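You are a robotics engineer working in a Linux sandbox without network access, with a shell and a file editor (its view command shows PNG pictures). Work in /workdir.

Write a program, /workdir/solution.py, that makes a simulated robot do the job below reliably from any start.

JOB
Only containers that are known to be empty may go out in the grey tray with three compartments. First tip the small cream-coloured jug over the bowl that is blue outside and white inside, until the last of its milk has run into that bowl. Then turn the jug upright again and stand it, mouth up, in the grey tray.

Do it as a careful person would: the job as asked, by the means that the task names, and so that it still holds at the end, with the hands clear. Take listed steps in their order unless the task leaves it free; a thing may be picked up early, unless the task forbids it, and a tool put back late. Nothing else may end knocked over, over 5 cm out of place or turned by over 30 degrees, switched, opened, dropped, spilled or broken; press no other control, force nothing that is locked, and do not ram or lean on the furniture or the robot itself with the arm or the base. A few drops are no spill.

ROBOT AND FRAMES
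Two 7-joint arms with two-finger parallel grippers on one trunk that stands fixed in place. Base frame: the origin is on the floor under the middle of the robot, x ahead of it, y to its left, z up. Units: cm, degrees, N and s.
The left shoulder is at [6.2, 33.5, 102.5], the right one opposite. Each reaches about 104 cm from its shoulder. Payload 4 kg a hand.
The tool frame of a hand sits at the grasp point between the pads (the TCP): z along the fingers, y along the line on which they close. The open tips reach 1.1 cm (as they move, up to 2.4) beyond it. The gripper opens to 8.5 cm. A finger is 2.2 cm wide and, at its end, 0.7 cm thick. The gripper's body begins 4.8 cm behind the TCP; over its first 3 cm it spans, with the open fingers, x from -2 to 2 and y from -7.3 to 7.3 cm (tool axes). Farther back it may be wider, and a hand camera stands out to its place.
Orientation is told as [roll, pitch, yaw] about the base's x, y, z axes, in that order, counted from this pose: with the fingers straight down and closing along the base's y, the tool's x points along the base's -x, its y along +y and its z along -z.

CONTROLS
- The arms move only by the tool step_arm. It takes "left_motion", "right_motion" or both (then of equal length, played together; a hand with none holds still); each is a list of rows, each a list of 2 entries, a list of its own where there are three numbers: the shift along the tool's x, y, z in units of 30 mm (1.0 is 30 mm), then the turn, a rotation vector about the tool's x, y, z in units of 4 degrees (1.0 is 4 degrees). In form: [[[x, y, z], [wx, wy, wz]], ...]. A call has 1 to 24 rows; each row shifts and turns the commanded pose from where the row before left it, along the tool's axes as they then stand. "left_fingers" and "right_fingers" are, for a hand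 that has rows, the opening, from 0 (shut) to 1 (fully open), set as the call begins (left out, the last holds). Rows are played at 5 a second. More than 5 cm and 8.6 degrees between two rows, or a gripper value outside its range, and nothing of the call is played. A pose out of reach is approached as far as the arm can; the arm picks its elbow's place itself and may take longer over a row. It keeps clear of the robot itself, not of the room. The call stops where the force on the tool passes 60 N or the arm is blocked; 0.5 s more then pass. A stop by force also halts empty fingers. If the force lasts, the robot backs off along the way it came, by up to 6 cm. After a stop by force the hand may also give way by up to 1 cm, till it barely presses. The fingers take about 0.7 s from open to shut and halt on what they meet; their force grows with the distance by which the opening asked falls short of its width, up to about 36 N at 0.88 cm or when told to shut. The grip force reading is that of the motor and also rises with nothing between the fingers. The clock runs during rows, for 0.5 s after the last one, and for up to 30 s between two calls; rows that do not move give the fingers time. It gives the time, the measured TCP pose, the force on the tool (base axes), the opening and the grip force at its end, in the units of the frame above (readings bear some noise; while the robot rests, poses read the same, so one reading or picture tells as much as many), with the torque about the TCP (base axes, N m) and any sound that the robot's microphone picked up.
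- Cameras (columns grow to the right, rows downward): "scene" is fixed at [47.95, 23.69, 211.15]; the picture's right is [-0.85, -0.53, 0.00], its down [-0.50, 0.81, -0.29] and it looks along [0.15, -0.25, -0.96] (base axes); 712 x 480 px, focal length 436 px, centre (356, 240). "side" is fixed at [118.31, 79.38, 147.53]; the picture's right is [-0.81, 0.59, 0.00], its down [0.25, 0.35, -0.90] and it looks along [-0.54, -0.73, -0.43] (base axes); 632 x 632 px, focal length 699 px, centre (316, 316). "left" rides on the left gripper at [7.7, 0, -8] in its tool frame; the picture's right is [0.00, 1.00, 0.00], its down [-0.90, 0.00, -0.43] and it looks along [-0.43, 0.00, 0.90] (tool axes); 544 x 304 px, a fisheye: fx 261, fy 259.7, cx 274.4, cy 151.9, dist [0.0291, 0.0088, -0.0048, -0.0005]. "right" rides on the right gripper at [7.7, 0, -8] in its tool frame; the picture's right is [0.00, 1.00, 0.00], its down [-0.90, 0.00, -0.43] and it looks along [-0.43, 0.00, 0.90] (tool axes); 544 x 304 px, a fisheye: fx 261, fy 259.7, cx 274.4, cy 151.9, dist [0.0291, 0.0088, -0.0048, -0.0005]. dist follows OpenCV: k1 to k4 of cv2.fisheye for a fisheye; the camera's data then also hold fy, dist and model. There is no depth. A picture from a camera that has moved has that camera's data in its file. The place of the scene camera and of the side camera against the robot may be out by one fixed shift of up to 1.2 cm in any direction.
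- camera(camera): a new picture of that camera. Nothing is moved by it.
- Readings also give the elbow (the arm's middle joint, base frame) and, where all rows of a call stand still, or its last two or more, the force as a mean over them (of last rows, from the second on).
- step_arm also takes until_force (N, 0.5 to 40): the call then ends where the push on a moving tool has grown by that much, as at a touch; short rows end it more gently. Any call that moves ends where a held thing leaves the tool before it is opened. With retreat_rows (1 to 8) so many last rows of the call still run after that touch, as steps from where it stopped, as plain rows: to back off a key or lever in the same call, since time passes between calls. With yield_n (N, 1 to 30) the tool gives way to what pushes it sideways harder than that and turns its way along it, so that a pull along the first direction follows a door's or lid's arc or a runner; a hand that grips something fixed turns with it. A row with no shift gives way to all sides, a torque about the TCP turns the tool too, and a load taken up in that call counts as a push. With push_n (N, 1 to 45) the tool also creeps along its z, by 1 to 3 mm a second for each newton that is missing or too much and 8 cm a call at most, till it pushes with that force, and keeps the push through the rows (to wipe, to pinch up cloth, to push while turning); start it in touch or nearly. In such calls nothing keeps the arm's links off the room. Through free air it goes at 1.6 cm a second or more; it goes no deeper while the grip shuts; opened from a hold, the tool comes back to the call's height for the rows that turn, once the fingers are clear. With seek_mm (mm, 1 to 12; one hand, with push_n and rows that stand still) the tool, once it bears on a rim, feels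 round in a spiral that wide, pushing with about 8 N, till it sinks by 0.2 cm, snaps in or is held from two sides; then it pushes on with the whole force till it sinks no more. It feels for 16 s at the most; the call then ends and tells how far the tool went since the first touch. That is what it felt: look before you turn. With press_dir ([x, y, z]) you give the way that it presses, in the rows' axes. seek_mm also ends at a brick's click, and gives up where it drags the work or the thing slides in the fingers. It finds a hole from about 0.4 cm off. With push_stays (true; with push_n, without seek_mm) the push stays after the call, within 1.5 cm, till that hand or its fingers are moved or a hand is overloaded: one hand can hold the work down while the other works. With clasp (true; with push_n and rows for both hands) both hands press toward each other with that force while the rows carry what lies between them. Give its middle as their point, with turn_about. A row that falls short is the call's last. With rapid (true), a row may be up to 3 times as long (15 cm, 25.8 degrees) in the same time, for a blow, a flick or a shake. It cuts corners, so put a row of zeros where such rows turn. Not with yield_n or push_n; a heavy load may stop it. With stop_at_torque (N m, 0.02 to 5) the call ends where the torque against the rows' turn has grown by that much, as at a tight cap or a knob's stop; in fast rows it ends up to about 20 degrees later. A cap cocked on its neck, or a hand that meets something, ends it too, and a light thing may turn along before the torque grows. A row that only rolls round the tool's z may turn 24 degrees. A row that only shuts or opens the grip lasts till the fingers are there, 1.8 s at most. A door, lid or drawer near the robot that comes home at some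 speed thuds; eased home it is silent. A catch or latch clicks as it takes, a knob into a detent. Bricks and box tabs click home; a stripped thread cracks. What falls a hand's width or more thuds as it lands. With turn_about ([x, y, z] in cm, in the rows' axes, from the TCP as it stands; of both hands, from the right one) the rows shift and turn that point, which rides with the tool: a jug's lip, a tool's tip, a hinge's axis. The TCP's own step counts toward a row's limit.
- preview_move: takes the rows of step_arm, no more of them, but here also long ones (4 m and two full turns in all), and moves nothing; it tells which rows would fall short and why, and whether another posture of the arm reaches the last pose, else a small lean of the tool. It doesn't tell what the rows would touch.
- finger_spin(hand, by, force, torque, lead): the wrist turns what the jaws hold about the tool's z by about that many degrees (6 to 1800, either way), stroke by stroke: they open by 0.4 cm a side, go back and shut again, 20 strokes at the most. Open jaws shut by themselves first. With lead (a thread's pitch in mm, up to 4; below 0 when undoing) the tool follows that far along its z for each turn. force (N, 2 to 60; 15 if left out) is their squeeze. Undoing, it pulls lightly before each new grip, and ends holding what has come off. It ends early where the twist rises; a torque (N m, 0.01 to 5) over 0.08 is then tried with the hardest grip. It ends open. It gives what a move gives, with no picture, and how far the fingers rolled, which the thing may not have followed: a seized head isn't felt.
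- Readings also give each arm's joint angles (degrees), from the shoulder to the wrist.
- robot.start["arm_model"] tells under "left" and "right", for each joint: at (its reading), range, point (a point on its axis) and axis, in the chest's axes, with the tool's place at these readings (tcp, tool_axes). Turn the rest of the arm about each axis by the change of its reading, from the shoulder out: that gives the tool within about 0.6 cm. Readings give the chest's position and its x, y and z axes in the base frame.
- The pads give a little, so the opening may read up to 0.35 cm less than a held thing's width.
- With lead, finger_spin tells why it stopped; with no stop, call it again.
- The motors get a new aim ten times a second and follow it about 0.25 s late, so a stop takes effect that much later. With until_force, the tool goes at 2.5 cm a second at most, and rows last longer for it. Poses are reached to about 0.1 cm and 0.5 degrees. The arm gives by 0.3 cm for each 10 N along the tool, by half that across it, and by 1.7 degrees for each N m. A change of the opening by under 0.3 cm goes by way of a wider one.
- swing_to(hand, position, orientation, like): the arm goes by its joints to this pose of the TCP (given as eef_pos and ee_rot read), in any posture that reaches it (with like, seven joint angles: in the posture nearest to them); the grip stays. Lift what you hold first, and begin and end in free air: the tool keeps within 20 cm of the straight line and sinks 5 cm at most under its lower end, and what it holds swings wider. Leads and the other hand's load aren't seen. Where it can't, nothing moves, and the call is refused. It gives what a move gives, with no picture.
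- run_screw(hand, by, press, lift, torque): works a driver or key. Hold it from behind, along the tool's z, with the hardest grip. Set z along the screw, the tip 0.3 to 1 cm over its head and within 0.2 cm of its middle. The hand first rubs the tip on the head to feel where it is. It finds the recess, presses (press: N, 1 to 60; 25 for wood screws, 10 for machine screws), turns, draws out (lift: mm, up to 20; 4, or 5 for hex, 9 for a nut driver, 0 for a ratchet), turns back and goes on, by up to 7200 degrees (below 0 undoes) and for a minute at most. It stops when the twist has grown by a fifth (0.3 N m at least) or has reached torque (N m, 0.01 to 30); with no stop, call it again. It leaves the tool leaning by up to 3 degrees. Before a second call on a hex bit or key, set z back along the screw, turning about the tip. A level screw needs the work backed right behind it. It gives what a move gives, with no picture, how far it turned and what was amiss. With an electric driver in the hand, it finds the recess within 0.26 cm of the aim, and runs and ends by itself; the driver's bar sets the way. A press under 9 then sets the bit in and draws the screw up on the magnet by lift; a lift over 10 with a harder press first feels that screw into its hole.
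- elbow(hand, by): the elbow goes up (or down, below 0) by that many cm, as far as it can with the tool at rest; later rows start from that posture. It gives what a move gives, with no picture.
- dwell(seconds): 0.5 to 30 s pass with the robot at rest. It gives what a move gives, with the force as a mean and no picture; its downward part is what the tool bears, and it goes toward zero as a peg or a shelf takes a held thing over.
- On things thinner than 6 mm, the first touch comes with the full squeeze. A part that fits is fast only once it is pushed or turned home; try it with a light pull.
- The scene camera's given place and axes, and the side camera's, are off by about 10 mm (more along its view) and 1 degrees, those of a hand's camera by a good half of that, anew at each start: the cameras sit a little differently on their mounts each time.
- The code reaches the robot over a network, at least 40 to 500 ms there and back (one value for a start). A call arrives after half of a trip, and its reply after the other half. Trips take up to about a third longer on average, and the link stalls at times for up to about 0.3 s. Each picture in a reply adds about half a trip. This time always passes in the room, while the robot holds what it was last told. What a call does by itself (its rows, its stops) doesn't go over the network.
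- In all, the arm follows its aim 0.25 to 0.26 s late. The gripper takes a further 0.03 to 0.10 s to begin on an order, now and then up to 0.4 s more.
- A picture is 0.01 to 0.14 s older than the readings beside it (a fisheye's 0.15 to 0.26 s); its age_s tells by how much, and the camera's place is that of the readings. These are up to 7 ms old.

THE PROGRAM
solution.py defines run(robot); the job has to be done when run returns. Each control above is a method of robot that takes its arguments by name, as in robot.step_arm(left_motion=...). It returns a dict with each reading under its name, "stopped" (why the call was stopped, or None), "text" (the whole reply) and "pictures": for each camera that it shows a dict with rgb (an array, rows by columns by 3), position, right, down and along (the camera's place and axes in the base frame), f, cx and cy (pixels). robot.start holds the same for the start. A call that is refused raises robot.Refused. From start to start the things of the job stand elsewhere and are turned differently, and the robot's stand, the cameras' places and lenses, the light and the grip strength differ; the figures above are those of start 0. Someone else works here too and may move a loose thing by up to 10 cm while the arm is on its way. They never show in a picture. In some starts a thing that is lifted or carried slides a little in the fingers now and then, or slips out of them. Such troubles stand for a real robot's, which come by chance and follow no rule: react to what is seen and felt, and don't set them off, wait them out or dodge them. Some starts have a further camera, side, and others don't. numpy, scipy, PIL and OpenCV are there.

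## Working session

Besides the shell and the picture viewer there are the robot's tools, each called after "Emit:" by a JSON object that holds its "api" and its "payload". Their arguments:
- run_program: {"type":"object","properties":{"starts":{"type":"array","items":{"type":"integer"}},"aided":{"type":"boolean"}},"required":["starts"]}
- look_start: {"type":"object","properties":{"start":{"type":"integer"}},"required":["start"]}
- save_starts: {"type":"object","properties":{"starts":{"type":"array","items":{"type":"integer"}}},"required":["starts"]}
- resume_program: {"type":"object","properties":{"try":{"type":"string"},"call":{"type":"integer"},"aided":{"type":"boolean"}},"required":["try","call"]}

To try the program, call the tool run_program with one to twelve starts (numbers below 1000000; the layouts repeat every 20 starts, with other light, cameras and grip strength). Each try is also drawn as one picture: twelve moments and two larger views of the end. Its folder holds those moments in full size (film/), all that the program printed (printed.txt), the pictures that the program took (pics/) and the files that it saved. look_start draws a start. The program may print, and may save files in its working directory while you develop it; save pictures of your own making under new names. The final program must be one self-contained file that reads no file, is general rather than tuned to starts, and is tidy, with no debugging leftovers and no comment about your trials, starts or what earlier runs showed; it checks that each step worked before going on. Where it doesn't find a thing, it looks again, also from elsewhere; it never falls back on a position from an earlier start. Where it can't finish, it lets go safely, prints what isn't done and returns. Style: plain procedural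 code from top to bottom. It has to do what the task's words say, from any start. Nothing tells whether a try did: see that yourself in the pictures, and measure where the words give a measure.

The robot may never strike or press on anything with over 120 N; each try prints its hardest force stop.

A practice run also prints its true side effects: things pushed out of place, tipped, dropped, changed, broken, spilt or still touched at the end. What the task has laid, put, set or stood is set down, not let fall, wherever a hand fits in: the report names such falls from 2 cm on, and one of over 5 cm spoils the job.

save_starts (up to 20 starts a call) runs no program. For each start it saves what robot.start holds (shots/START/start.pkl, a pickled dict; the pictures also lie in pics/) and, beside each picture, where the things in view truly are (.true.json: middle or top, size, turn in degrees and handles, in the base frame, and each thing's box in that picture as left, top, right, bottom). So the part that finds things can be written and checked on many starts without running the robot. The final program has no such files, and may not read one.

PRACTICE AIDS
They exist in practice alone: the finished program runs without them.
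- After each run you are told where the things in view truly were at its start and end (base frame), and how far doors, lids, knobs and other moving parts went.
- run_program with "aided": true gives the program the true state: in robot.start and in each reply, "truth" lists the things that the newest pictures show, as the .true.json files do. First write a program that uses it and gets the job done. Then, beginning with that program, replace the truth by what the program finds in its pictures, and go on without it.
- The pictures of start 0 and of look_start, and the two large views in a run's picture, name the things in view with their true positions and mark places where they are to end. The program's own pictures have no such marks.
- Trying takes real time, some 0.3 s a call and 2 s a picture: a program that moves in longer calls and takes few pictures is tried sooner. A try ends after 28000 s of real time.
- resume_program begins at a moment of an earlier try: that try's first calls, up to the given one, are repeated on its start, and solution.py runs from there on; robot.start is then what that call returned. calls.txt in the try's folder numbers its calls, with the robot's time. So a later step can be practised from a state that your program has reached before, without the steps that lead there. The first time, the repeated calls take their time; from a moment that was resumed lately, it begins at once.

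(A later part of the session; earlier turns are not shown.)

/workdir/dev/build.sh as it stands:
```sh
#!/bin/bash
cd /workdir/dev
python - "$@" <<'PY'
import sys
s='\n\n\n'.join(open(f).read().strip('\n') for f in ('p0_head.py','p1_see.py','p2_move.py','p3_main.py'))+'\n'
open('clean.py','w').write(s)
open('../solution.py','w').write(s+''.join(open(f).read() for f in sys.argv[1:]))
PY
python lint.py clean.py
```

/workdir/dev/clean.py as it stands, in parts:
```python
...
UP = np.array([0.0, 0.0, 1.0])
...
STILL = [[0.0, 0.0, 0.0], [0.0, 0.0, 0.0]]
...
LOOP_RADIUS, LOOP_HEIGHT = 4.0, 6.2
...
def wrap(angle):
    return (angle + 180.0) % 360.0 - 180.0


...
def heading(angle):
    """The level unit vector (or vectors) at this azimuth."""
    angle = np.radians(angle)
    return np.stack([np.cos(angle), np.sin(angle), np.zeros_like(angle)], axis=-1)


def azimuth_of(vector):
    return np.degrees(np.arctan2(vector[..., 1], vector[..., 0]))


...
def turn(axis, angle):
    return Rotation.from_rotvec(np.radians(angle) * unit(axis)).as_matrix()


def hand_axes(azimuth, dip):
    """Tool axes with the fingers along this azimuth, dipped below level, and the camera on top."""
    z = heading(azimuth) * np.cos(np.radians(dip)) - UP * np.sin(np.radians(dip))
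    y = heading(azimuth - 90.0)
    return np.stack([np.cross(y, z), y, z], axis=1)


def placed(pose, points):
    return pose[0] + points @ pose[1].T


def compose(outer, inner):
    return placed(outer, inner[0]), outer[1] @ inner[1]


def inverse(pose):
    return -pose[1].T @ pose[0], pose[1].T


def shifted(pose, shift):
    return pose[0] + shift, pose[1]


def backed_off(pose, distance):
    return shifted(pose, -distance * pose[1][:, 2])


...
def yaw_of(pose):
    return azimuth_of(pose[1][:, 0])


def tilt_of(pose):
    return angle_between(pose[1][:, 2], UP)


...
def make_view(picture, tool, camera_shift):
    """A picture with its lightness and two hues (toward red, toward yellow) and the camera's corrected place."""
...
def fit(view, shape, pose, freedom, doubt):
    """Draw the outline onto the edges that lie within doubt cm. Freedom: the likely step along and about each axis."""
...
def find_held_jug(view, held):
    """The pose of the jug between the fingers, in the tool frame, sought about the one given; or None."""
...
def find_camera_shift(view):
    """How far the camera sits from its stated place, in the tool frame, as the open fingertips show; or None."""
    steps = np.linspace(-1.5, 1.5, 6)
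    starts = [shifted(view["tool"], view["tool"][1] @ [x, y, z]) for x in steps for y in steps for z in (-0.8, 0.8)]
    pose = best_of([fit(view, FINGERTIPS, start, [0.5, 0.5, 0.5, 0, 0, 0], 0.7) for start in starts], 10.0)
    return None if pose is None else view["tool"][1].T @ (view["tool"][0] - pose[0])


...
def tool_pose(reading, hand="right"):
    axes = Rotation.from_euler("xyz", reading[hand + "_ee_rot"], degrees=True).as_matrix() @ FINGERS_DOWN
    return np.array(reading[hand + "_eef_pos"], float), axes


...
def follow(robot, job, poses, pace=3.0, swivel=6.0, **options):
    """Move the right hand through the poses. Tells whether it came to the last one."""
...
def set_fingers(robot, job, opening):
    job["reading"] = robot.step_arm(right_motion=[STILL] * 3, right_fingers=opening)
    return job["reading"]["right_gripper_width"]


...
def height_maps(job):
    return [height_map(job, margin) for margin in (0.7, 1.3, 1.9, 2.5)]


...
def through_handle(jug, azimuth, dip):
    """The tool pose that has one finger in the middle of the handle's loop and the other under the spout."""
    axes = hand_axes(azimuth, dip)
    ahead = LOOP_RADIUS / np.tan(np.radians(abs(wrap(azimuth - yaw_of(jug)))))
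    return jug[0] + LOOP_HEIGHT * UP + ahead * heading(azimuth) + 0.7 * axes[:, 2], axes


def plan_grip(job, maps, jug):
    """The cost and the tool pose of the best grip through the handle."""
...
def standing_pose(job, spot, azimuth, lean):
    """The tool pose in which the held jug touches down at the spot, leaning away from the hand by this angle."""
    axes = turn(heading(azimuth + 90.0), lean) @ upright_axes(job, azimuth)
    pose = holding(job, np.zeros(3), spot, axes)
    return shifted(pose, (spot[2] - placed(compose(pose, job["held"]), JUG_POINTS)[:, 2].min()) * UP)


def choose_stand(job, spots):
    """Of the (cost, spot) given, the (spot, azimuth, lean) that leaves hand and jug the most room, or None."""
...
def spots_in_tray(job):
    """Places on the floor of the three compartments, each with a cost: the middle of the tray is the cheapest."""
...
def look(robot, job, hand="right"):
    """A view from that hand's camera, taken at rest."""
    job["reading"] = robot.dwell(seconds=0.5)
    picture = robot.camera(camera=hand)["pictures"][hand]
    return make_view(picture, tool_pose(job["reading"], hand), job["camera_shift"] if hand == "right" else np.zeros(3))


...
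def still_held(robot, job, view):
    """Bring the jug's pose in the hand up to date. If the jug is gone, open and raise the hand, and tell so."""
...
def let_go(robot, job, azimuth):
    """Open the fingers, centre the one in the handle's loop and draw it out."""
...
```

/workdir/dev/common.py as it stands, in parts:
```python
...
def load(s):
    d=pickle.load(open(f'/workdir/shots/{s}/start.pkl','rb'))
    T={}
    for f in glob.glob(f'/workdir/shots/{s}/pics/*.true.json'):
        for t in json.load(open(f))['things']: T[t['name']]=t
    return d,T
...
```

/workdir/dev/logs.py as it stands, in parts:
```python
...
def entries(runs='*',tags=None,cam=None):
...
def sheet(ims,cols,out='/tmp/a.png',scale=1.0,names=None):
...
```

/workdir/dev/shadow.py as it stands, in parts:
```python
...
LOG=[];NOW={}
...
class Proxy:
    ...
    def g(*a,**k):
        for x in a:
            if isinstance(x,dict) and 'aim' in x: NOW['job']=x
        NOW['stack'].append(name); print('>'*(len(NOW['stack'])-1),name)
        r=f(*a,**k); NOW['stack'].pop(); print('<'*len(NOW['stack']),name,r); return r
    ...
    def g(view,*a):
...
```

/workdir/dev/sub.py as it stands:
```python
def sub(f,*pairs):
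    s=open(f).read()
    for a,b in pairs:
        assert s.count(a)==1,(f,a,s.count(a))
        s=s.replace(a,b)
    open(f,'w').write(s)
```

```bash
cd /workdir/runs; ls 021_start58218/pics 023_start58218/pics | grep png | tr '\n' ' '; ls 020_start58218/film; cd ../dev; python - <<'E'
import glob,cv2,json,numpy as np
from logs import sheet
R='/workdir/runs/'
def last(d): return sorted(glob.glob(R+d+'_start58218/pics/*right.png'))[-1]
fs=[R+'020_start58218/pics/082_right.png',last('021'),R+'020_start58218/pics/090_right.png',last('023')]
for f in fs:
    c=json.load(open(f.replace('.png','.json'))); print(f[-32:],np.round(c['position'],2),np.round(c['along'],3))
sheet([cv2.imread(f)[...,::-1] for f in fs],2,names=[f[-32:] for f in fs],scale=1.3,out='/tmp/c.png')
E
```

```text
085_left.png 087_right.png 088_side.png 093_right.png 095_right.png 096_side.png 00_0s.png
01_20s.png
02_48s.png
03_63s.png
04_83s.png
05_99s.png
06_121s.png
07_136s.png
08_171s.png
09_191s.png
10_225s.png
11_238s.png
20_start58218/pics/082_right.png [ 78.23  11.85 112.31] [ 0.786  0.34  -0.517]
21_start58218/pics/087_right.png [ 78.25  11.85 112.31] [ 0.784  0.341 -0.519]
20_start58218/pics/090_right.png [ 78.53  12.3  107.17] [ 0.791  0.335 -0.512]
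23_start58218/pics/095_right.png [ 78.55  12.25 107.13] [ 0.794  0.337 -0.506]
```

View /tmp/c.png

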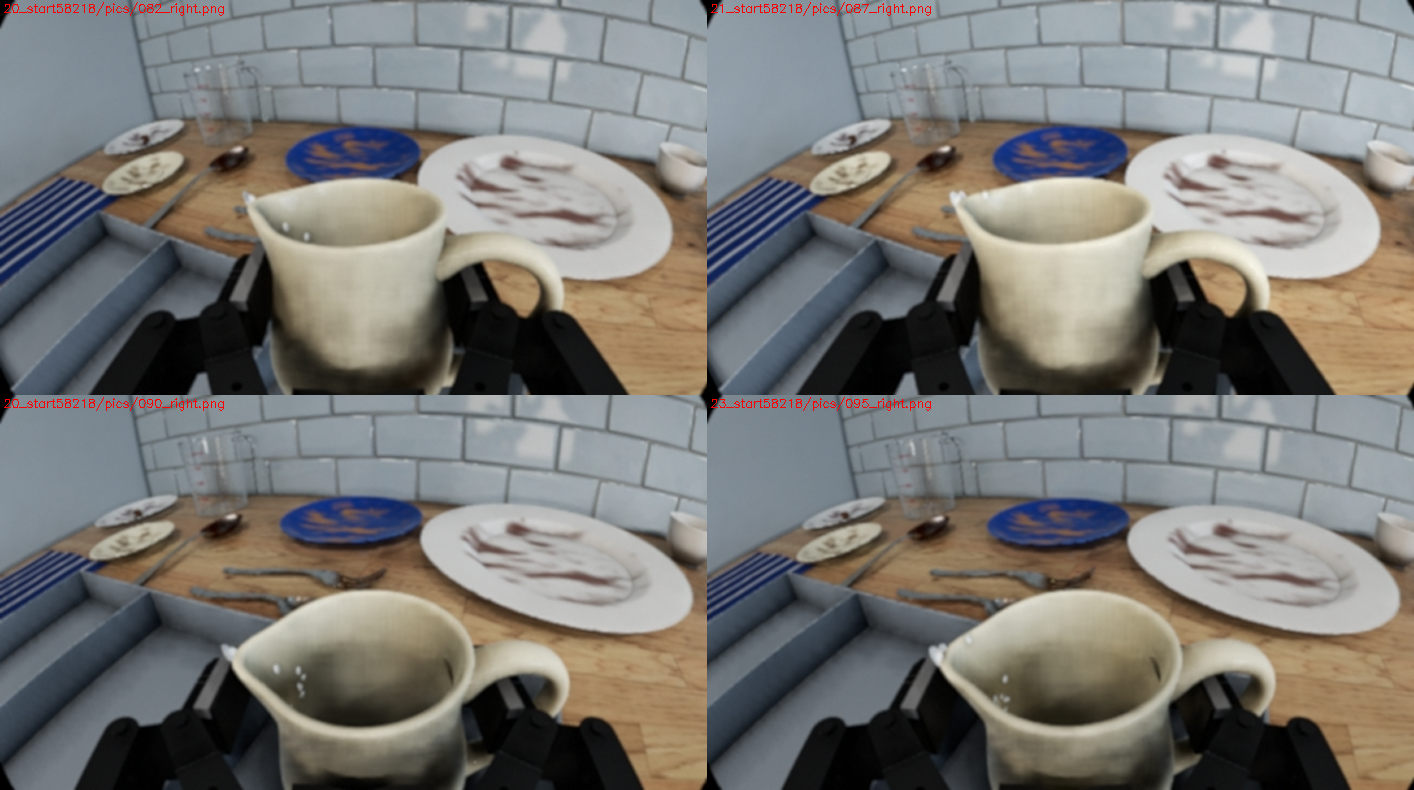

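```bash
cd /workdir/dev; cat > scen2.py <<'E'

# scenario: repeated releases from a slid hold
def tell(robot,job,tag):
    v=look(robot,job); j=NOW['T']['jug']; tool=v['tool']; h=compose(inverse(j),tool)
    OUT.append('%s jug %s tilt %.0f yaw %.0f tcp %s z %s'%(tag,np.round(j[0],1),tilt_of(j),yaw_of(j),np.round(h[0],1),np.round(h[1][:,2],2)))
    return v,j
OUT=[]
def run0(robot):
    st=robot.start; rng=np.random.default_rng(SEED)
    job={"reading":st,"aim":tool_pose(st),"held":None,"camera_shift":np.zeros(3),"left_error":np.zeros(3),"shoulder":np.array(st["chest position"])+st["arm_model"]["right"]["point"][1]}
    NOW['job']=job
    job['camera_shift']=np.array(SHIFT); job['tray']=(np.array([80.,30,91]),turn(UP,-90)); job['bowl']=(np.array([70.8,-39.4,91]),np.eye(3))
    for trial in range(TRIALS):
        v,j=tell(robot,job,'%d held'%trial); job['held']=compose(inverse(v['tool']),j); job['jug']=j
        still_held(robot,job,v)
        stand=choose_stand(job,spots_in_tray(job)); goal=standing_pose(job,*stand)
        follow(robot,job,[shifted(goal,5.5*UP)],pace=1.0)
        follow(robot,job,[shifted(goal,-UP)],pace=0.3,until_force=3.0)
        n=len(LOG); let_go(robot,job,stand[1]); l=LOG[n]; j0=l['things']['jug']; h=compose(inverse(j0),l['tool'])
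        OUT.append('  open: lean %.0f tilt %.0f tcp %s z %s'%(stand[2],tilt_of(j0),np.round(h[0],1),np.round(h[1][:,2],2)))
        v,j=tell(robot,job,'  left'); OUT[-1]=OUT[-1].split('tcp')[0]+'moved %s %.0f'%(np.round(j[0]-j0[0],1),wrap(yaw_of(j)-yaw_of(j0)))
        if tilt_of(j)>3 or j[0][2]>91.8: break
        job['jug']=j; g=plan_grip(job,height_maps(job),j)[1]
        follow(robot,job,[backed_off(g,7)]); follow(robot,job,[g],pace=1.0); w=set_fingers(robot,job,0.0)
        follow(robot,job,[shifted(g,8*UP)],pace=1.5)
        az=azimuth_of(g[1][:,2]); follow(robot,job,[(job['aim'][0],hand_axes(az,rng.uniform(-8,8)))])
        for w2 in (w+0.1,w-0.1):
            robot.step_arm(right_motion=[STILL]*2,right_fingers=float(w2/8.5))
        set_fingers(robot,job,0.0)
run1=run
def run(robot):
    try: run1(robot)
    finally: print('\n'.join(OUT))
E
python - <<'E'
import json,cv2,numpy as np,clean as c
def view(run,n,shift=np.zeros(3)):
    d=json.load(open(f'/workdir/runs/{run}/pics/{n}.json')); d={k:(np.array(v) if isinstance(v,list) else v) for k,v in d.items()}
    d['rgb']=cv2.imread(f'/workdir/runs/{run}/pics/{n}.png')[...,::-1]; return d
d=view('020_start58218','005_right'); print({k:v for k,v in d.items() if k!='rgb'})
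print(view('020_start58218','098_right')['position'],view('020_start58218','013_right')['position'])
for n,y in (('005_right',-24),('009_right',-14)):
    d=view('020_start58218',n); d['f']=d.get('f',d.get('fx'))
    print(c.find_camera_shift(c.make_view(d,(np.array([66.,y,122]),c.hand_axes(0.,30.)),np.zeros(3))))
E
```

```text
{'position': array([ 62.92, -23.97, 132.71]), 'right': array([-7.0e-04, -1.0e+00, -1.2e-03]), 'down': array([-0.8227,  0.0013, -0.5684]), 'along': array([ 5.684e-01,  6.000e-04, -8.227e-01]), 'f': 261.0, 'cx': 274.4, 'cy': 151.9, 'fy': 259.7, 'dist': array([ 0.0291,  0.0088, -0.0048, -0.0005]), 'model': 'fisheye', 'age_s': 0.217}
[ 43.94 -14.02 131.72] [ 43.95 -13.99 131.72]
[ 0.20740973 -0.06184174 -1.04620381]
[ 0.2823059 -0.0237866 -1.1042992]
```

```bash
cd /workdir/dev; echo "SEED=1; TRIALS=10; SHIFT=[0.245,-0.04,-1.07]" > par.py; bash build.sh shadow.py scen2.py par.py
```

```text
undefined: [] unused: []
long lines: [] lines 999
```

Emit:
{"api": "resume_program", "payload": {"try": "020_start58218", "call": 65, "aided": true}}

```text
start 58218: the program crashed; ended at 241 s after 44 calls; force stops 0; side effects: milk jug tipped; milk jug is still touched; picture: runs/028_start58218/film.png
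truly, at the start (base frame, cm): milk jug middle [78.0, -20.3, 96.0], turned -11.0 degrees; clean cereal bowl middle [70.8, -39.4, 94.4], turned 106.0 degrees; cutlery tray middle [80.0, 30.0, 93.2], turned -90.0 degrees
truly, at the end (base frame, cm): milk jug middle [86.2, 10.5, 109.3], turned -54.0 degrees; clean cereal bowl middle [70.8, -39.4, 94.4], turned 106.0 degrees; cutlery tray middle [80.0, 30.0, 93.2], turned -90.0 degrees; used spoon middle [97.5, 31.0, 91.9], turned -93.0 degrees; used fork middle [103.5, 30.0, 92.1], turned -86.0 degrees; used pizza plate middle [115.0, 3.0, 92.2], turned -90.0 degrees; cutlery drawer middle [90.1, 10.3, 75.1], slid to 0.0 (shut 0.0, open 42.0); used side plate middle [119.0, 30.0, 92.0], turned -90.0 degrees
truly, parts that move: cutlery drawer slides from 0 (shut) to 420 (open) mm: 0 at the start, 0 to 0 on the way, 0 at the end; bowl drawer slides from 0 (shut) to 420 (open) mm: 0 at the start, 0 to 0 on the way, 0 at the end
The jug has slipped out of the hand.
0 held jug [83.8 14.9 96.8] tilt 12 yaw -81 tcp [ 0.3 -0.5  7. ] z [-0.23  0.97  0.11]
  open: lean 10 tilt 0 tcp [0.2 0.9 7.5] z [ 0.01  1.   -0.09]
  left jug [84.  15.3 91.3] tilt 0 yaw -67 moved [0. 0. 0.] 0
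1 held jug [83.6 14.9 98.3] tilt 5 yaw -69 tcp [0.2 0.6 7. ] z [-0.07  1.    0.06]
  open: lean 10 tilt 1 tcp [-0.1  1.6  7.3] z [ 0.07  0.99 -0.12]
  left jug [84.2 14.9 91.3] tilt 0 yaw -62 moved [ 0.1 -0.  -0.1] 2
2 held jug [88.8  7.7 99.8] tilt 86 yaw 10 tcp [4.9 0.1 8.6] z [ 0.05  0.98 -0.2 ]
Traceback (most recent call last):
  File "solution.py", line 1119, in run
    try: run1(robot)
         ~~~~^^^^^^^
  File "solution.py", line 1085, in run
    with contextlib.redirect_stdout(buf): run0(Proxy(robot))
                                          ~~~~^^^^^^^^^^^^^^
  File "solution.py", line 1103, in run0
    stand=choose_stand(job,spots_in_tray(job)); goal=standing_pose(job,*stand)
  File "solution.py", line 679, in choose_stand
    dip = tilt_of((None, upright_axes(job, 0.0))) - 90.0
                         ~~~~~~~~~~~~^^^^^^^^^^
  File "solution.py", line 630, in upright_axes
    axes = job["held"][1].T
           ~~~~~~~~~~~^^^
TypeError: 'NoneType' object is not subscriptable
```

```bash
cd /workdir/dev; python - <<'E'
import glob,cv2,json,numpy as np
from logs import sheet
R='/workdir/runs/020_start58218/'
a=cv2.imread(R+'film/08_171s.png')[...,::-1]; b=cv2.imread(R+'film/09_191s.png')[...,::-1]; print(a.shape)
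c=cv2.imread(R+'pics/098_right.png')[...,::-1]; d=cv2.imread(R+'pics/106_right.png')[...,::-1]
sheet([a[100:,200:600],b[100:,200:600],c[:,50:450],d[:,50:450]],2,scale=1.3,out='/tmp/c.png')
E
```

```text
(400, 640, 3)
```

View /tmp/c.png

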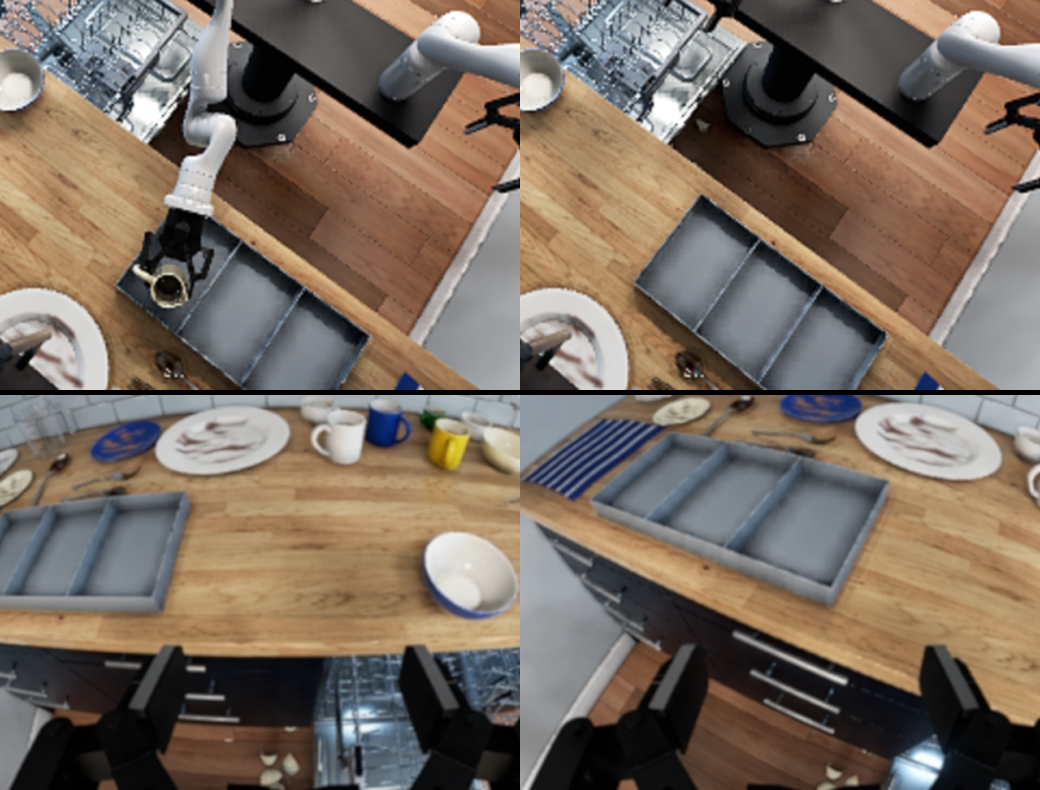

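```bash
cd /workdir/dev; cat > scen3.py <<'E'

# scenario: truth after the stages of the release
OUT=[]
def tell(tag,l):
    j=l['things'].get('jug')
    if j is None: OUT.append(tag+' no jug'); return
    h=compose(inverse(j),l['tool'])
    OUT.append('%s jug %s tilt %.0f yaw %.0f tcp %s z %s'%(tag,np.round(j[0],1),tilt_of(j),yaw_of(j),np.round(h[0],1),np.round(h[1][:,2],2)))
def let_go(robot, job, azimuth):
    tell('held',[l for l in LOG if l['cam']=='right'][-1])
    set_fingers(robot, job, 1.0)
    view = look(robot, job); tell('open',LOG[-1])
    jug = compose(view["tool"], find_held_jug(view, job["held"]) or job["held"])
    jug = placed(jug, LOOP_HEIGHT * UP) - LOOP_HEIGHT * UP, turn(UP, yaw_of(jug))
    job["held"] = None
    OUT.append('est %s %.0f'%(np.round(jug[0],1),yaw_of(jug)))
    follow(robot, job, [through_handle(jug, azimuth, max(tilt_of(job["aim"]) - 90.0, 22.0))], pace=0.8)
    pose = backed_off(job["aim"], 7)
    follow(robot, job, [pose], pace=0.8)
    look(robot,job); tell('back',LOG[-1])
    follow(robot, job, [shifted(backed_off(pose, 3.0), 10.0 * UP)])
run1=run
def run(robot):
    try: run1(robot)
    finally: print('\n'.join(OUT))
E
bash build.sh shadow.py scen3.py
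```

```text
undefined: [] unused: []
long lines: [] lines 999
```

Emit:
{"api": "run_program", "payload": {"starts": [58218,58218,58218,58218], "aided": true}}

```text
start 58218: the program ran to its end; ended at 183 s after 78 calls; force stops 0; side effects: none; picture: runs/029_start58218/film.png
truly, at the start (base frame, cm): milk jug middle [78.0, -20.3, 96.0], turned -11.0 degrees; clean cereal bowl middle [70.8, -39.4, 94.4], turned 106.0 degrees; cutlery tray middle [80.0, 30.0, 93.2], turned -90.0 degrees
truly, at the end (base frame, cm): milk jug middle [85.1, 13.3, 96.3], turned -77.0 degrees; clean cereal bowl middle [70.8, -39.4, 94.4], turned 106.0 degrees; cutlery tray middle [80.0, 30.0, 93.2], turned -90.0 degrees
truly, parts that move: left rack release button slides from 0 (shut) to 3 (open) mm: -0 at the start, -0 to -0 on the way, -0 at the end; left folding tine row turns from 0 (shut) to 68 (open) degrees: 0 at the start, 0 to 0 on the way, 0 at the end; cutlery drawer slides from 0 (shut) to 420 (open) mm: 0 at the start, 0 to 0 on the way, 0 at the end; bowl drawer slides from 0 (shut) to 420 (open) mm: 0 at the start, 0 to 0 on the way, 0 at the end
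Done: the milk is in the bowl and the jug stands in the tray.
held jug [82.3 15.1 97.2] tilt 5 yaw -75 tcp [0.2 0.7 6.8] z [-0.13  0.98 -0.17]
open jug [84.7 15.2 91.3] tilt 0 yaw -77 tcp [0.  0.7 6.9] z [-0.15  0.98 -0.16]
est [84.9 15.2 91.3] -78
back jug [84.7 15.2 91.3] tilt 0 yaw -77 tcp [ 1.1 -6.3  8.7] z [-0.14  0.92 -0.37]
```

```bash
cd /workdir/dev; python - <<'E'
from sub import sub
sub('scen2.py',('''        az=azimuth_of(g[1][:,2]); follow(robot,job,[(job['aim'][0],hand_axes(az,rng.uniform(-8,8)))])
        for w2 in (w+0.1,w-0.1):
            robot.step_arm(right_motion=[STILL]*2,right_fingers=float(w2/8.5))
        set_fingers(robot,job,0.0)
''','''        az=azimuth_of(g[1][:,2])
        for dip in (10.,rng.uniform(-14,-4)):
            follow(robot,job,[(job['aim'][0],hand_axes(az+rng.uniform(-10,10),dip))])
            robot.step_arm(right_motion=[STILL]*3,right_fingers=float((w+0.05)/8.5))
            w=set_fingers(robot,job,0.0)
'''),
("job['jug']=j; g=plan_grip(job,height_maps(job),j)[1]","job['jug']=j; g=through_handle(j,yaw_of(j)+rng.uniform(88,104),20.)\n        g=shifted(g,-rng.uniform(0,1.2)*g[1][:,2]+0.5*UP)"),
("        still_held(robot,job,v)\n","        if not still_held(robot,job,v): break\n"),
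("'%s jug %s tilt %.0f yaw %.0f tcp %s z %s'%(tag,np.round(j[0],1),tilt_of(j),yaw_of(j),","'%s tilt %.0f tcp %s z %s'%(tag,tilt_of(j),"))
E
echo "SEED=2; TRIALS=14; SHIFT=[0.245,-0.04,-1.07]" > par.py; bash build.sh shadow.py scen2.py par.py
```

```text
undefined: [] unused: []
long lines: [] lines 999
```

Emit:
{"api": "resume_program", "payload": {"try": "020_start58218", "call": 65, "aided": true}}

```text
start 58218: the program ran to its end; ended at 228 s after 34 calls; force stops 0; side effects: milk jug tipped; milk jug was dropped, not set down; picture: runs/030_start58218/film.png
truly, at the start (base frame, cm): milk jug middle [78.0, -20.3, 96.0], turned -11.0 degrees; clean cereal bowl middle [70.8, -39.4, 94.4], turned 106.0 degrees; cutlery tray middle [80.0, 30.0, 93.2], turned -90.0 degrees
truly, at the end (base frame, cm): milk jug middle [73.7, 9.6, 94.2], turned -114.0 degrees; clean cereal bowl middle [70.8, -39.4, 94.4], turned 106.0 degrees; cutlery tray middle [80.0, 27.8, 93.2], turned -90.0 degrees; used spoon middle [97.5, 31.0, 91.9], turned -93.0 degrees; used fork middle [103.5, 30.0, 92.1], turned -86.0 degrees; cutlery drawer middle [90.1, 10.3, 75.1], slid to 0.0 (shut 0.0, open 42.0)
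truly, parts that move: cutlery drawer slides from 0 (shut) to 420 (open) mm: 0 at the start, 0 to 0 on the way, 0 at the end; bowl drawer slides from 0 (shut) to 420 (open) mm: 0 at the start, 0 to 0 on the way, 0 at the end
MOVED tray [ 0.  -2.2  0. ] 0
0 held tilt 12 tcp [ 0.3 -0.5  7. ] z [-0.23  0.97  0.11]
  open: lean 10 tilt 0 tcp [-0.   0.3  7.4] z [-0.04  1.   -0.09]
  left tilt 0 moved [0. 0. 0.] 0
1 held tilt 73 tcp [ 3.9 -0.5  9.2] z [-0.04  1.   -0.03]
  open: lean 0 tilt 6 tcp [ 3.2 -0.3  9.4] z [-0.11  0.99 -0.01]
  left tilt 96 moved [-3.2 -8.   3.9] -21
```

```bash
cd /workdir/dev; bash build.sh; md5sum ../solution.py; python - <<'E'
import pickle,glob,numpy as np
import clean as c
rows=[]
for f in sorted(glob.glob('/workdir/runs/01[1-6]_start*/log.pkl')):
    L=pickle.load(open(f,'rb')); H=[(l['tag'],l['held']) for l in L if l['held'] is not None and l['tag']!='let_go']
    if not H: continue
    def st(h):
        t=c.inverse(h); side=np.sign(t[1][1,2]); return (t[0][1]*side,t[0][2],np.degrees(np.arcsin(-t[1][2,2])))
    rows.append((f.split('/')[-2],st(H[0][1]),st(H[-1][1])))
rows.sort(key=lambda r:r[2][2])
print(len(rows))
for n,a,b in rows[:14]: print(n,np.round(a,1),np.round(b,1))
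print(np.round(np.percentile([r[2] for r in rows],[0,10,25,50,75,100],axis=0).T,1))
E
```

```text
undefined: [] unused: []
long lines: [] lines 999
7115fc5f41bf58b167bbf091857cb4bf  ../solution.py
39
014_start54 [ 0.2  6.  20. ] [-1.3  6.8 -9.8]
016_start131 [ 0.5  6.  20. ] [-0.1  7.  -4.8]
016_start122 [ 0.5  5.8 30. ] [-0.6  7.  -4.6]
014_start58 [ 0.5  6.  20. ] [-0.8  7.  -3.7]
016_start132 [ 0.5  6.4 20. ] [-0.2  7.  -2.9]
012_start32 [ 0.5  6.4 20. ] [-0.2  7.  -2.5]
016_start138 [ 0.5  6.  20. ] [-0.9  7.  -2.5]
014_start47 [ 0.5  6.  20. ] [ 0.1  7.  -1.8]
015_start116 [ 0.5  6.  20. ] [-0.   7.   0.8]
015_start109 [ 0.5  6.  20. ] [0.2 7.  2.8]
016_start127 [ 0.5  6.  20. ] [0.2 7.  4.2]
014_start57 [ 0.5  6.  20. ] [0.3 6.9 4.3]
015_start105 [ 0.2  6.  20. ] [-0.4  7.   5.5]
013_start45 [ 0.5  6.  20. ] [0.2 7.  6.5]
[[-1.3 -0.4  0.1  0.4  0.6  0.8]
 [ 5.8  5.9  6.   6.7  7.   7. ]
 [-9.8 -3.   3.5 14.5 18.  29.6]]
```

```bash
cd /workdir/runs; for d in 014_start54 014_start58 016_start138 016_start122 016_start131; do echo $d; python - $d <<'E'
import sys,pickle,numpy as np
sys.path.insert(0,'/workdir/dev')
import clean as c
L=pickle.load(open(sys.argv[1]+'/log.pkl','rb')); last=None
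for l in L:
    if l['cam']=='right' and (l['held'] is not None) and 'jug' in l['things']:
        t=c.compose(c.inverse(l['things']['jug']),l['tool']); side=np.sign(t[1][1,2])
        print('  %-11s t=%3.0f w=%.2f hand dip %3.0f | deep %4.1f high %.1f rel dip %3.0f off %3.0f'%(l['tag'],l['t'],l['width'],c.tilt_of(l['tool'])-90,t[0][1]*side,t[0][2],np.degrees(np.arcsin(-t[1][2,2])),abs(c.azimuth_of(t[1][:,2]))))
E
done
```

```text
014_start54
  take_jug    t=105 w=6.72 hand dip  20 | deep -0.1 high 6.9 rel dip  14 off 100
  aim_at_bowl t=113 w=6.64 hand dip  16 | deep -0.4 high 7.0 rel dip   3 off 101
  seek_bowl   t=124 w=6.64 hand dip   3 | deep -0.4 high 7.0 rel dip  -0 off 101
  aim_at_bowl t=132 w=6.64 hand dip  11 | deep -0.4 high 7.1 rel dip   0 off 101
  pour        t=145 w=6.59 hand dip   9 | deep -0.5 high 6.9 rel dip  -4 off 102
  set_down    t=165 w=6.59 hand dip   6 | deep -1.1 high 6.9 rel dip -12 off 104
  set_down    t=179 w=6.59 hand dip   5 | deep -1.1 high 6.9 rel dip -10 off 104
  let_go      t=194 w=8.50 hand dip   5 | deep  0.7 high 7.5 rel dip   4 off  79
014_start58
  take_jug    t=155 w=7.06 hand dip  20 | deep  0.4 high 5.9 rel dip  20 off  91
  aim_at_bowl t=163 w=6.72 hand dip   9 | deep  0.5 high 6.8 rel dip  16 off  97
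  seek_bowl   t=177 w=6.68 hand dip  12 | deep  0.5 high 6.8 rel dip   9 off  97
  aim_at_bowl t=185 w=6.66 hand dip   8 | deep  0.3 high 7.0 rel dip   1 off 100
  pour        t=198 w=6.61 hand dip   7 | deep  0.3 high 7.0 rel dip  -2 off 101
  set_down    t=213 w=6.65 hand dip   5 | deep -0.6 high 6.9 rel dip  -4 off 103
  set_down    t=225 w=6.65 hand dip   7 | deep -0.6 high 7.0 rel dip  -4 off 103
  let_go      t=239 w=8.57 hand dip   6 | deep  0.8 high 7.3 rel dip   6 off  95
016_start138
  take_jug    t=125 w=6.73 hand dip  20 | deep  0.5 high 6.8 rel dip  14 off  96
  aim_at_bowl t=133 w=6.65 hand dip  12 | deep  0.3 high 7.0 rel dip   4 off  99
  seek_bowl   t=145 w=6.65 hand dip   4 | deep  0.3 high 7.0 rel dip   4 off  99
  aim_at_bowl t=156 w=6.65 hand dip  10 | deep  0.3 high 6.9 rel dip   4 off  99
  pour        t=169 w=6.65 hand dip   4 | deep  0.3 high 7.0 rel dip   4 off  99
  set_down    t=187 w=6.57 hand dip   8 | deep -0.5 high 6.9 rel dip  -6 off 103
  set_down    t=215 w=6.63 hand dip   5 | deep -0.6 high 7.0 rel dip  -3 off 103
  let_go      t=231 w=8.51 hand dip   8 | deep  0.9 high 7.3 rel dip   9 off  87
016_start122
  take_jug    t= 83 w=6.76 hand dip  30 | deep  0.1 high 6.8 rel dip  18 off  96
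  aim_at_bowl t= 91 w=6.76 hand dip  15 | deep -0.1 high 6.9 rel dip  15 off  96
  seek_bowl   t=102 w=6.69 hand dip  17 | deep -0.1 high 6.9 rel dip   9 off  98
  aim_at_bowl t=111 w=6.69 hand dip  15 | deep -0.2 high 7.0 rel dip   7 off  99
  pour        t=126 w=6.69 hand dip   2 | deep -0.2 high 7.0 rel dip   6 off  98
  set_down    t=143 w=6.65 hand dip  10 | deep -0.3 high 7.0 rel dip   0 off 100
  set_down    t=169 w=6.61 hand dip   5 | deep -0.5 high 7.0 rel dip  -5 off 103
  let_go      t=188 w=8.52 hand dip   5 | deep  0.7 high 7.4 rel dip   5 off  90
016_start131
  take_jug    t=176 w=6.82 hand dip  20 | deep  0.7 high 6.5 rel dip  18 off  94
  aim_at_bowl t=182 w=6.71 hand dip  13 | deep  0.6 high 6.7 rel dip  15 off  97
  seek_bowl   t=191 w=6.70 hand dip  13 | deep  0.6 high 6.8 rel dip  10 off  97
  aim_at_bowl t=199 w=6.70 hand dip  14 | deep  0.5 high 6.9 rel dip   7 off  98
  pour        t=214 w=6.70 hand dip   2 | deep  0.5 high 6.9 rel dip   7 off  98
  set_down    t=230 w=6.62 hand dip   5 | deep  0.5 high 7.0 rel dip   2 off  99
  set_down    t=256 w=6.62 hand dip  13 | deep  0.1 high 7.0 rel dip  -5 off 103
  let_go      t=270 w=8.52 hand dip   5 | deep  1.2 high 7.3 rel dip   5 off  89
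```

```bash
cd /workdir/dev; cat > scen4.py <<'E'

# scenario: which offsets drag the jug along
OUT=[]
def see(robot,job):
    look(robot,job); return NOW['T']['jug']
def run0(robot):
    st=robot.start
    job={"reading":st,"aim":tool_pose(st),"held":None,"camera_shift":np.array([0.245,-0.04,-1.07])}
    NOW['job']=job; az=22.
    j=see(robot,job)
    for out,up,deep in CASES:
        line='out %.1f up %.1f deep %.1f:'%(out,up,deep)
        for mode in MODES:
            az=yaw_of(j)+90.; g=through_handle(j,az,24.)
            follow(robot,job,[backed_off(g,4.5),g],pace=1.0)
            p=shifted(backed_off(g,-deep),out*j[1][:,0]+up*UP); follow(robot,job,[p],pace=0.5)
            j0=see(robot,job)
            follow(robot,job,[backed_off(p,4.0) if mode=='axis' else shifted(p,-4.0*heading(az))],pace=0.8)
            j=see(robot,job); d=j[0]-j0[0]
            line+=' | %s tilt %.0f>%.0f back %.1f rise %.1f yaw %.0f'%(mode,tilt_of(j0),tilt_of(j),-d@heading(az),d[2],wrap(yaw_of(j)-yaw_of(j0)))
            if tilt_of(j)>2 or j[0][2]>91.6:
                follow(robot,job,[p,shifted(g,-0.3*UP)],pace=0.5); follow(robot,job,[backed_off(g,4.5)],pace=0.8); j=see(robot,job); line+=' redo tilt %.0f'%tilt_of(j)
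                if tilt_of(j)>2: OUT.append(line); return
        OUT.append(line+' at %s %.0f'%(np.round(j[0][:2]),yaw_of(j)))
run1=run
def run(robot):
    try: run1(robot)
    finally: print('\n'.join(OUT))
E
echo "MODES=('level','axis'); CASES=[(0,0,0),(0,0.8,0),(0.7,0.8,0.5),(-0.8,0.5,0.5),(0,1.2,0.5),(0.6,1.2,0.8),(-0.6,1.2,0.8),(0,-1,0),(0,1.6,0.5)]" > par.py; bash build.sh shadow.py scen4.py par.py
```

```text
undefined: [] unused: []
long lines: [] lines 999
```

Emit:
{"api": "resume_program", "payload": {"try": "020_start58218", "call": 72, "aided": true}}

```text
start 58218: the program ran to its end; ended at 321 s after 106 calls; force stops 0; side effects: none; picture: runs/031_start58218/film.png
truly, at the start (base frame, cm): milk jug middle [78.0, -20.3, 96.0], turned -11.0 degrees; clean cereal bowl middle [70.8, -39.4, 94.4], turned 106.0 degrees; cutlery tray middle [80.0, 30.0, 93.2], turned -90.0 degrees
truly, at the end (base frame, cm): milk jug middle [83.7, 10.0, 96.8], turned -76.0 degrees; clean cereal bowl middle [70.8, -39.4, 94.4], turned 106.0 degrees; cutlery tray middle [80.0, 30.0, 93.2], turned -90.0 degrees; used spoon middle [97.5, 31.0, 91.9], turned -93.0 degrees; cutlery drawer middle [90.1, 10.3, 75.1], slid to 0.0 (shut 0.0, open 42.0); used fork middle [103.5, 30.0, 92.1], turned -86.0 degrees; used pizza plate middle [115.0, 3.0, 92.2], turned -90.0 degrees; used side plate middle [119.0, 30.0, 92.0], turned -90.0 degrees; bowl drawer middle [90.0, 10.3, 55.9], slid to 0.0 (shut 0.0, open 42.0)
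truly, parts that move: cutlery drawer slides from 0 (shut) to 420 (open) mm: 0 at the start, 0 to 0 on the way, 0 at the end; bowl drawer slides from 0 (shut) to 420 (open) mm: 0 at the start, 0 to 0 on the way, 0 at the end
MOVED jug [-0.   1.7 -0.4] 8
out 0.0 up 0.0 deep 0.0: | level tilt 0>0 back 0.0 rise 0.0 yaw 0 | axis tilt 0>0 back 0.0 rise 0.0 yaw 0 at [85. 15.] -61
out 0.0 up 0.8 deep 0.0: | level tilt 0>0 back 0.0 rise 0.0 yaw 0 | axis tilt 0>5 back 0.9 rise 0.2 yaw -12 redo tilt 0 at [85. 14.] -54
out 0.7 up 0.8 deep 0.5: | level tilt 1>0 back 0.0 rise -0.1 yaw -0 | axis tilt 0>10 back 1.7 rise 0.4 yaw -21 redo tilt 0 at [85. 14.] -43
out -0.8 up 0.5 deep 0.5: | level tilt 0>0 back 0.3 rise -0.1 yaw -5 | axis tilt 0>8 back 1.9 rise 0.3 yaw -25 redo tilt 0 at [84. 15.] -50
out 0.0 up 1.2 deep 0.5: | level tilt 2>0 back 1.1 rise -0.1 yaw -23 | axis tilt 2>16 back 2.2 rise 0.5 yaw -23 redo tilt 0 at [84. 13.] -53
out 0.6 up 1.2 deep 0.8: | level tilt 1>1 back 0.9 rise 0.0 yaw -17 | axis tilt 3>14 back 2.0 rise 0.4 yaw -17 redo tilt 7
```

```bash
cd /workdir/dev; bash build.sh; python - <<'E'
import numpy as np, clean as c
from logs import entries
L=list(entries('031'))
for a,b in zip(L,L[1:]):
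    ja,jb=a['things']['jug'],b['things']['jug']
    back=c.compose(c.inverse(a['tool']),b['tool'])[0][2]
    if not -4.3<back<-3.0: continue
    st=(np.append(c.placed(ja,6.2*c.UP)[:2],91.4),c.turn(c.UP,c.yaw_of(ja)))
    va=c.make_view(a['pic'],a['tool'],a['shift']); vb=c.make_view(b['pic'],b['tool'],b['shift'])
    s0,p0=c.fit(va,c.JUG_TOP,st,[1,1,0,0,0,10],0.8)
    s1,p1=c.fit(vb,c.JUG_TOP,p0,[1,1,0,0,0,10],0.8)
    d=lambda p,q:np.linalg.norm(c.placed(p,c.JUG_POINTS)-c.placed(q,c.JUG_POINTS),axis=1).max()
    print('in: score %3.0f err %s %3.0f | out: score %3.0f shift %.2f | true shift %.2f'%(s0,np.round((p0[0]-st[0])[:2],2),c.wrap(c.yaw_of(p0)-c.yaw_of(st)),s1,d(p0,p1),d(ja,jb)))
E
```

```text
undefined: [] unused: []
long lines: [] lines 999
in: score  30 err [ 0.19 -0.04]  -2 | out: score  52 shift 0.15 | true shift 0.00
in: score  28 err [ 0.13 -0.03]  -2 | out: score  64 shift 0.09 | true shift 0.00
in: score  35 err [ 0.12 -0.09]  -1 | out: score  57 shift 0.07 | true shift 0.00
in: score  32 err [ 0.1  -0.09]  -1 | out: score  22 shift 0.65 | true shift 2.43
in: score  33 err [ 0.21 -0.02]  -1 | out: score  57 shift 0.25 | true shift 0.27
in: score  34 err [ 0.11 -0.05]  -1 | out: score   6 shift 1.06 | true shift 4.24
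in: score  38 err [ 0.1  -0.01]   0 | out: score  55 shift 1.22 | true shift 1.01
in: score  37 err [ 0.05 -0.02]  -0 | out: score  18 shift 1.06 | true shift 4.59
in: score  33 err [0.27 0.05]  -0 | out: score  -6 shift 1.39 | true shift 4.02
in: score  30 err [0.09 0.  ]   1 | out: score  10 shift 0.83 | true shift 5.29
in: score  33 err [0.21 0.04]   0 | out: score  30 shift 1.19 | true shift 3.11
in: score  27 err [0.24 0.09]   1 | out: score  15 shift 1.41 | true shift 4.01
```

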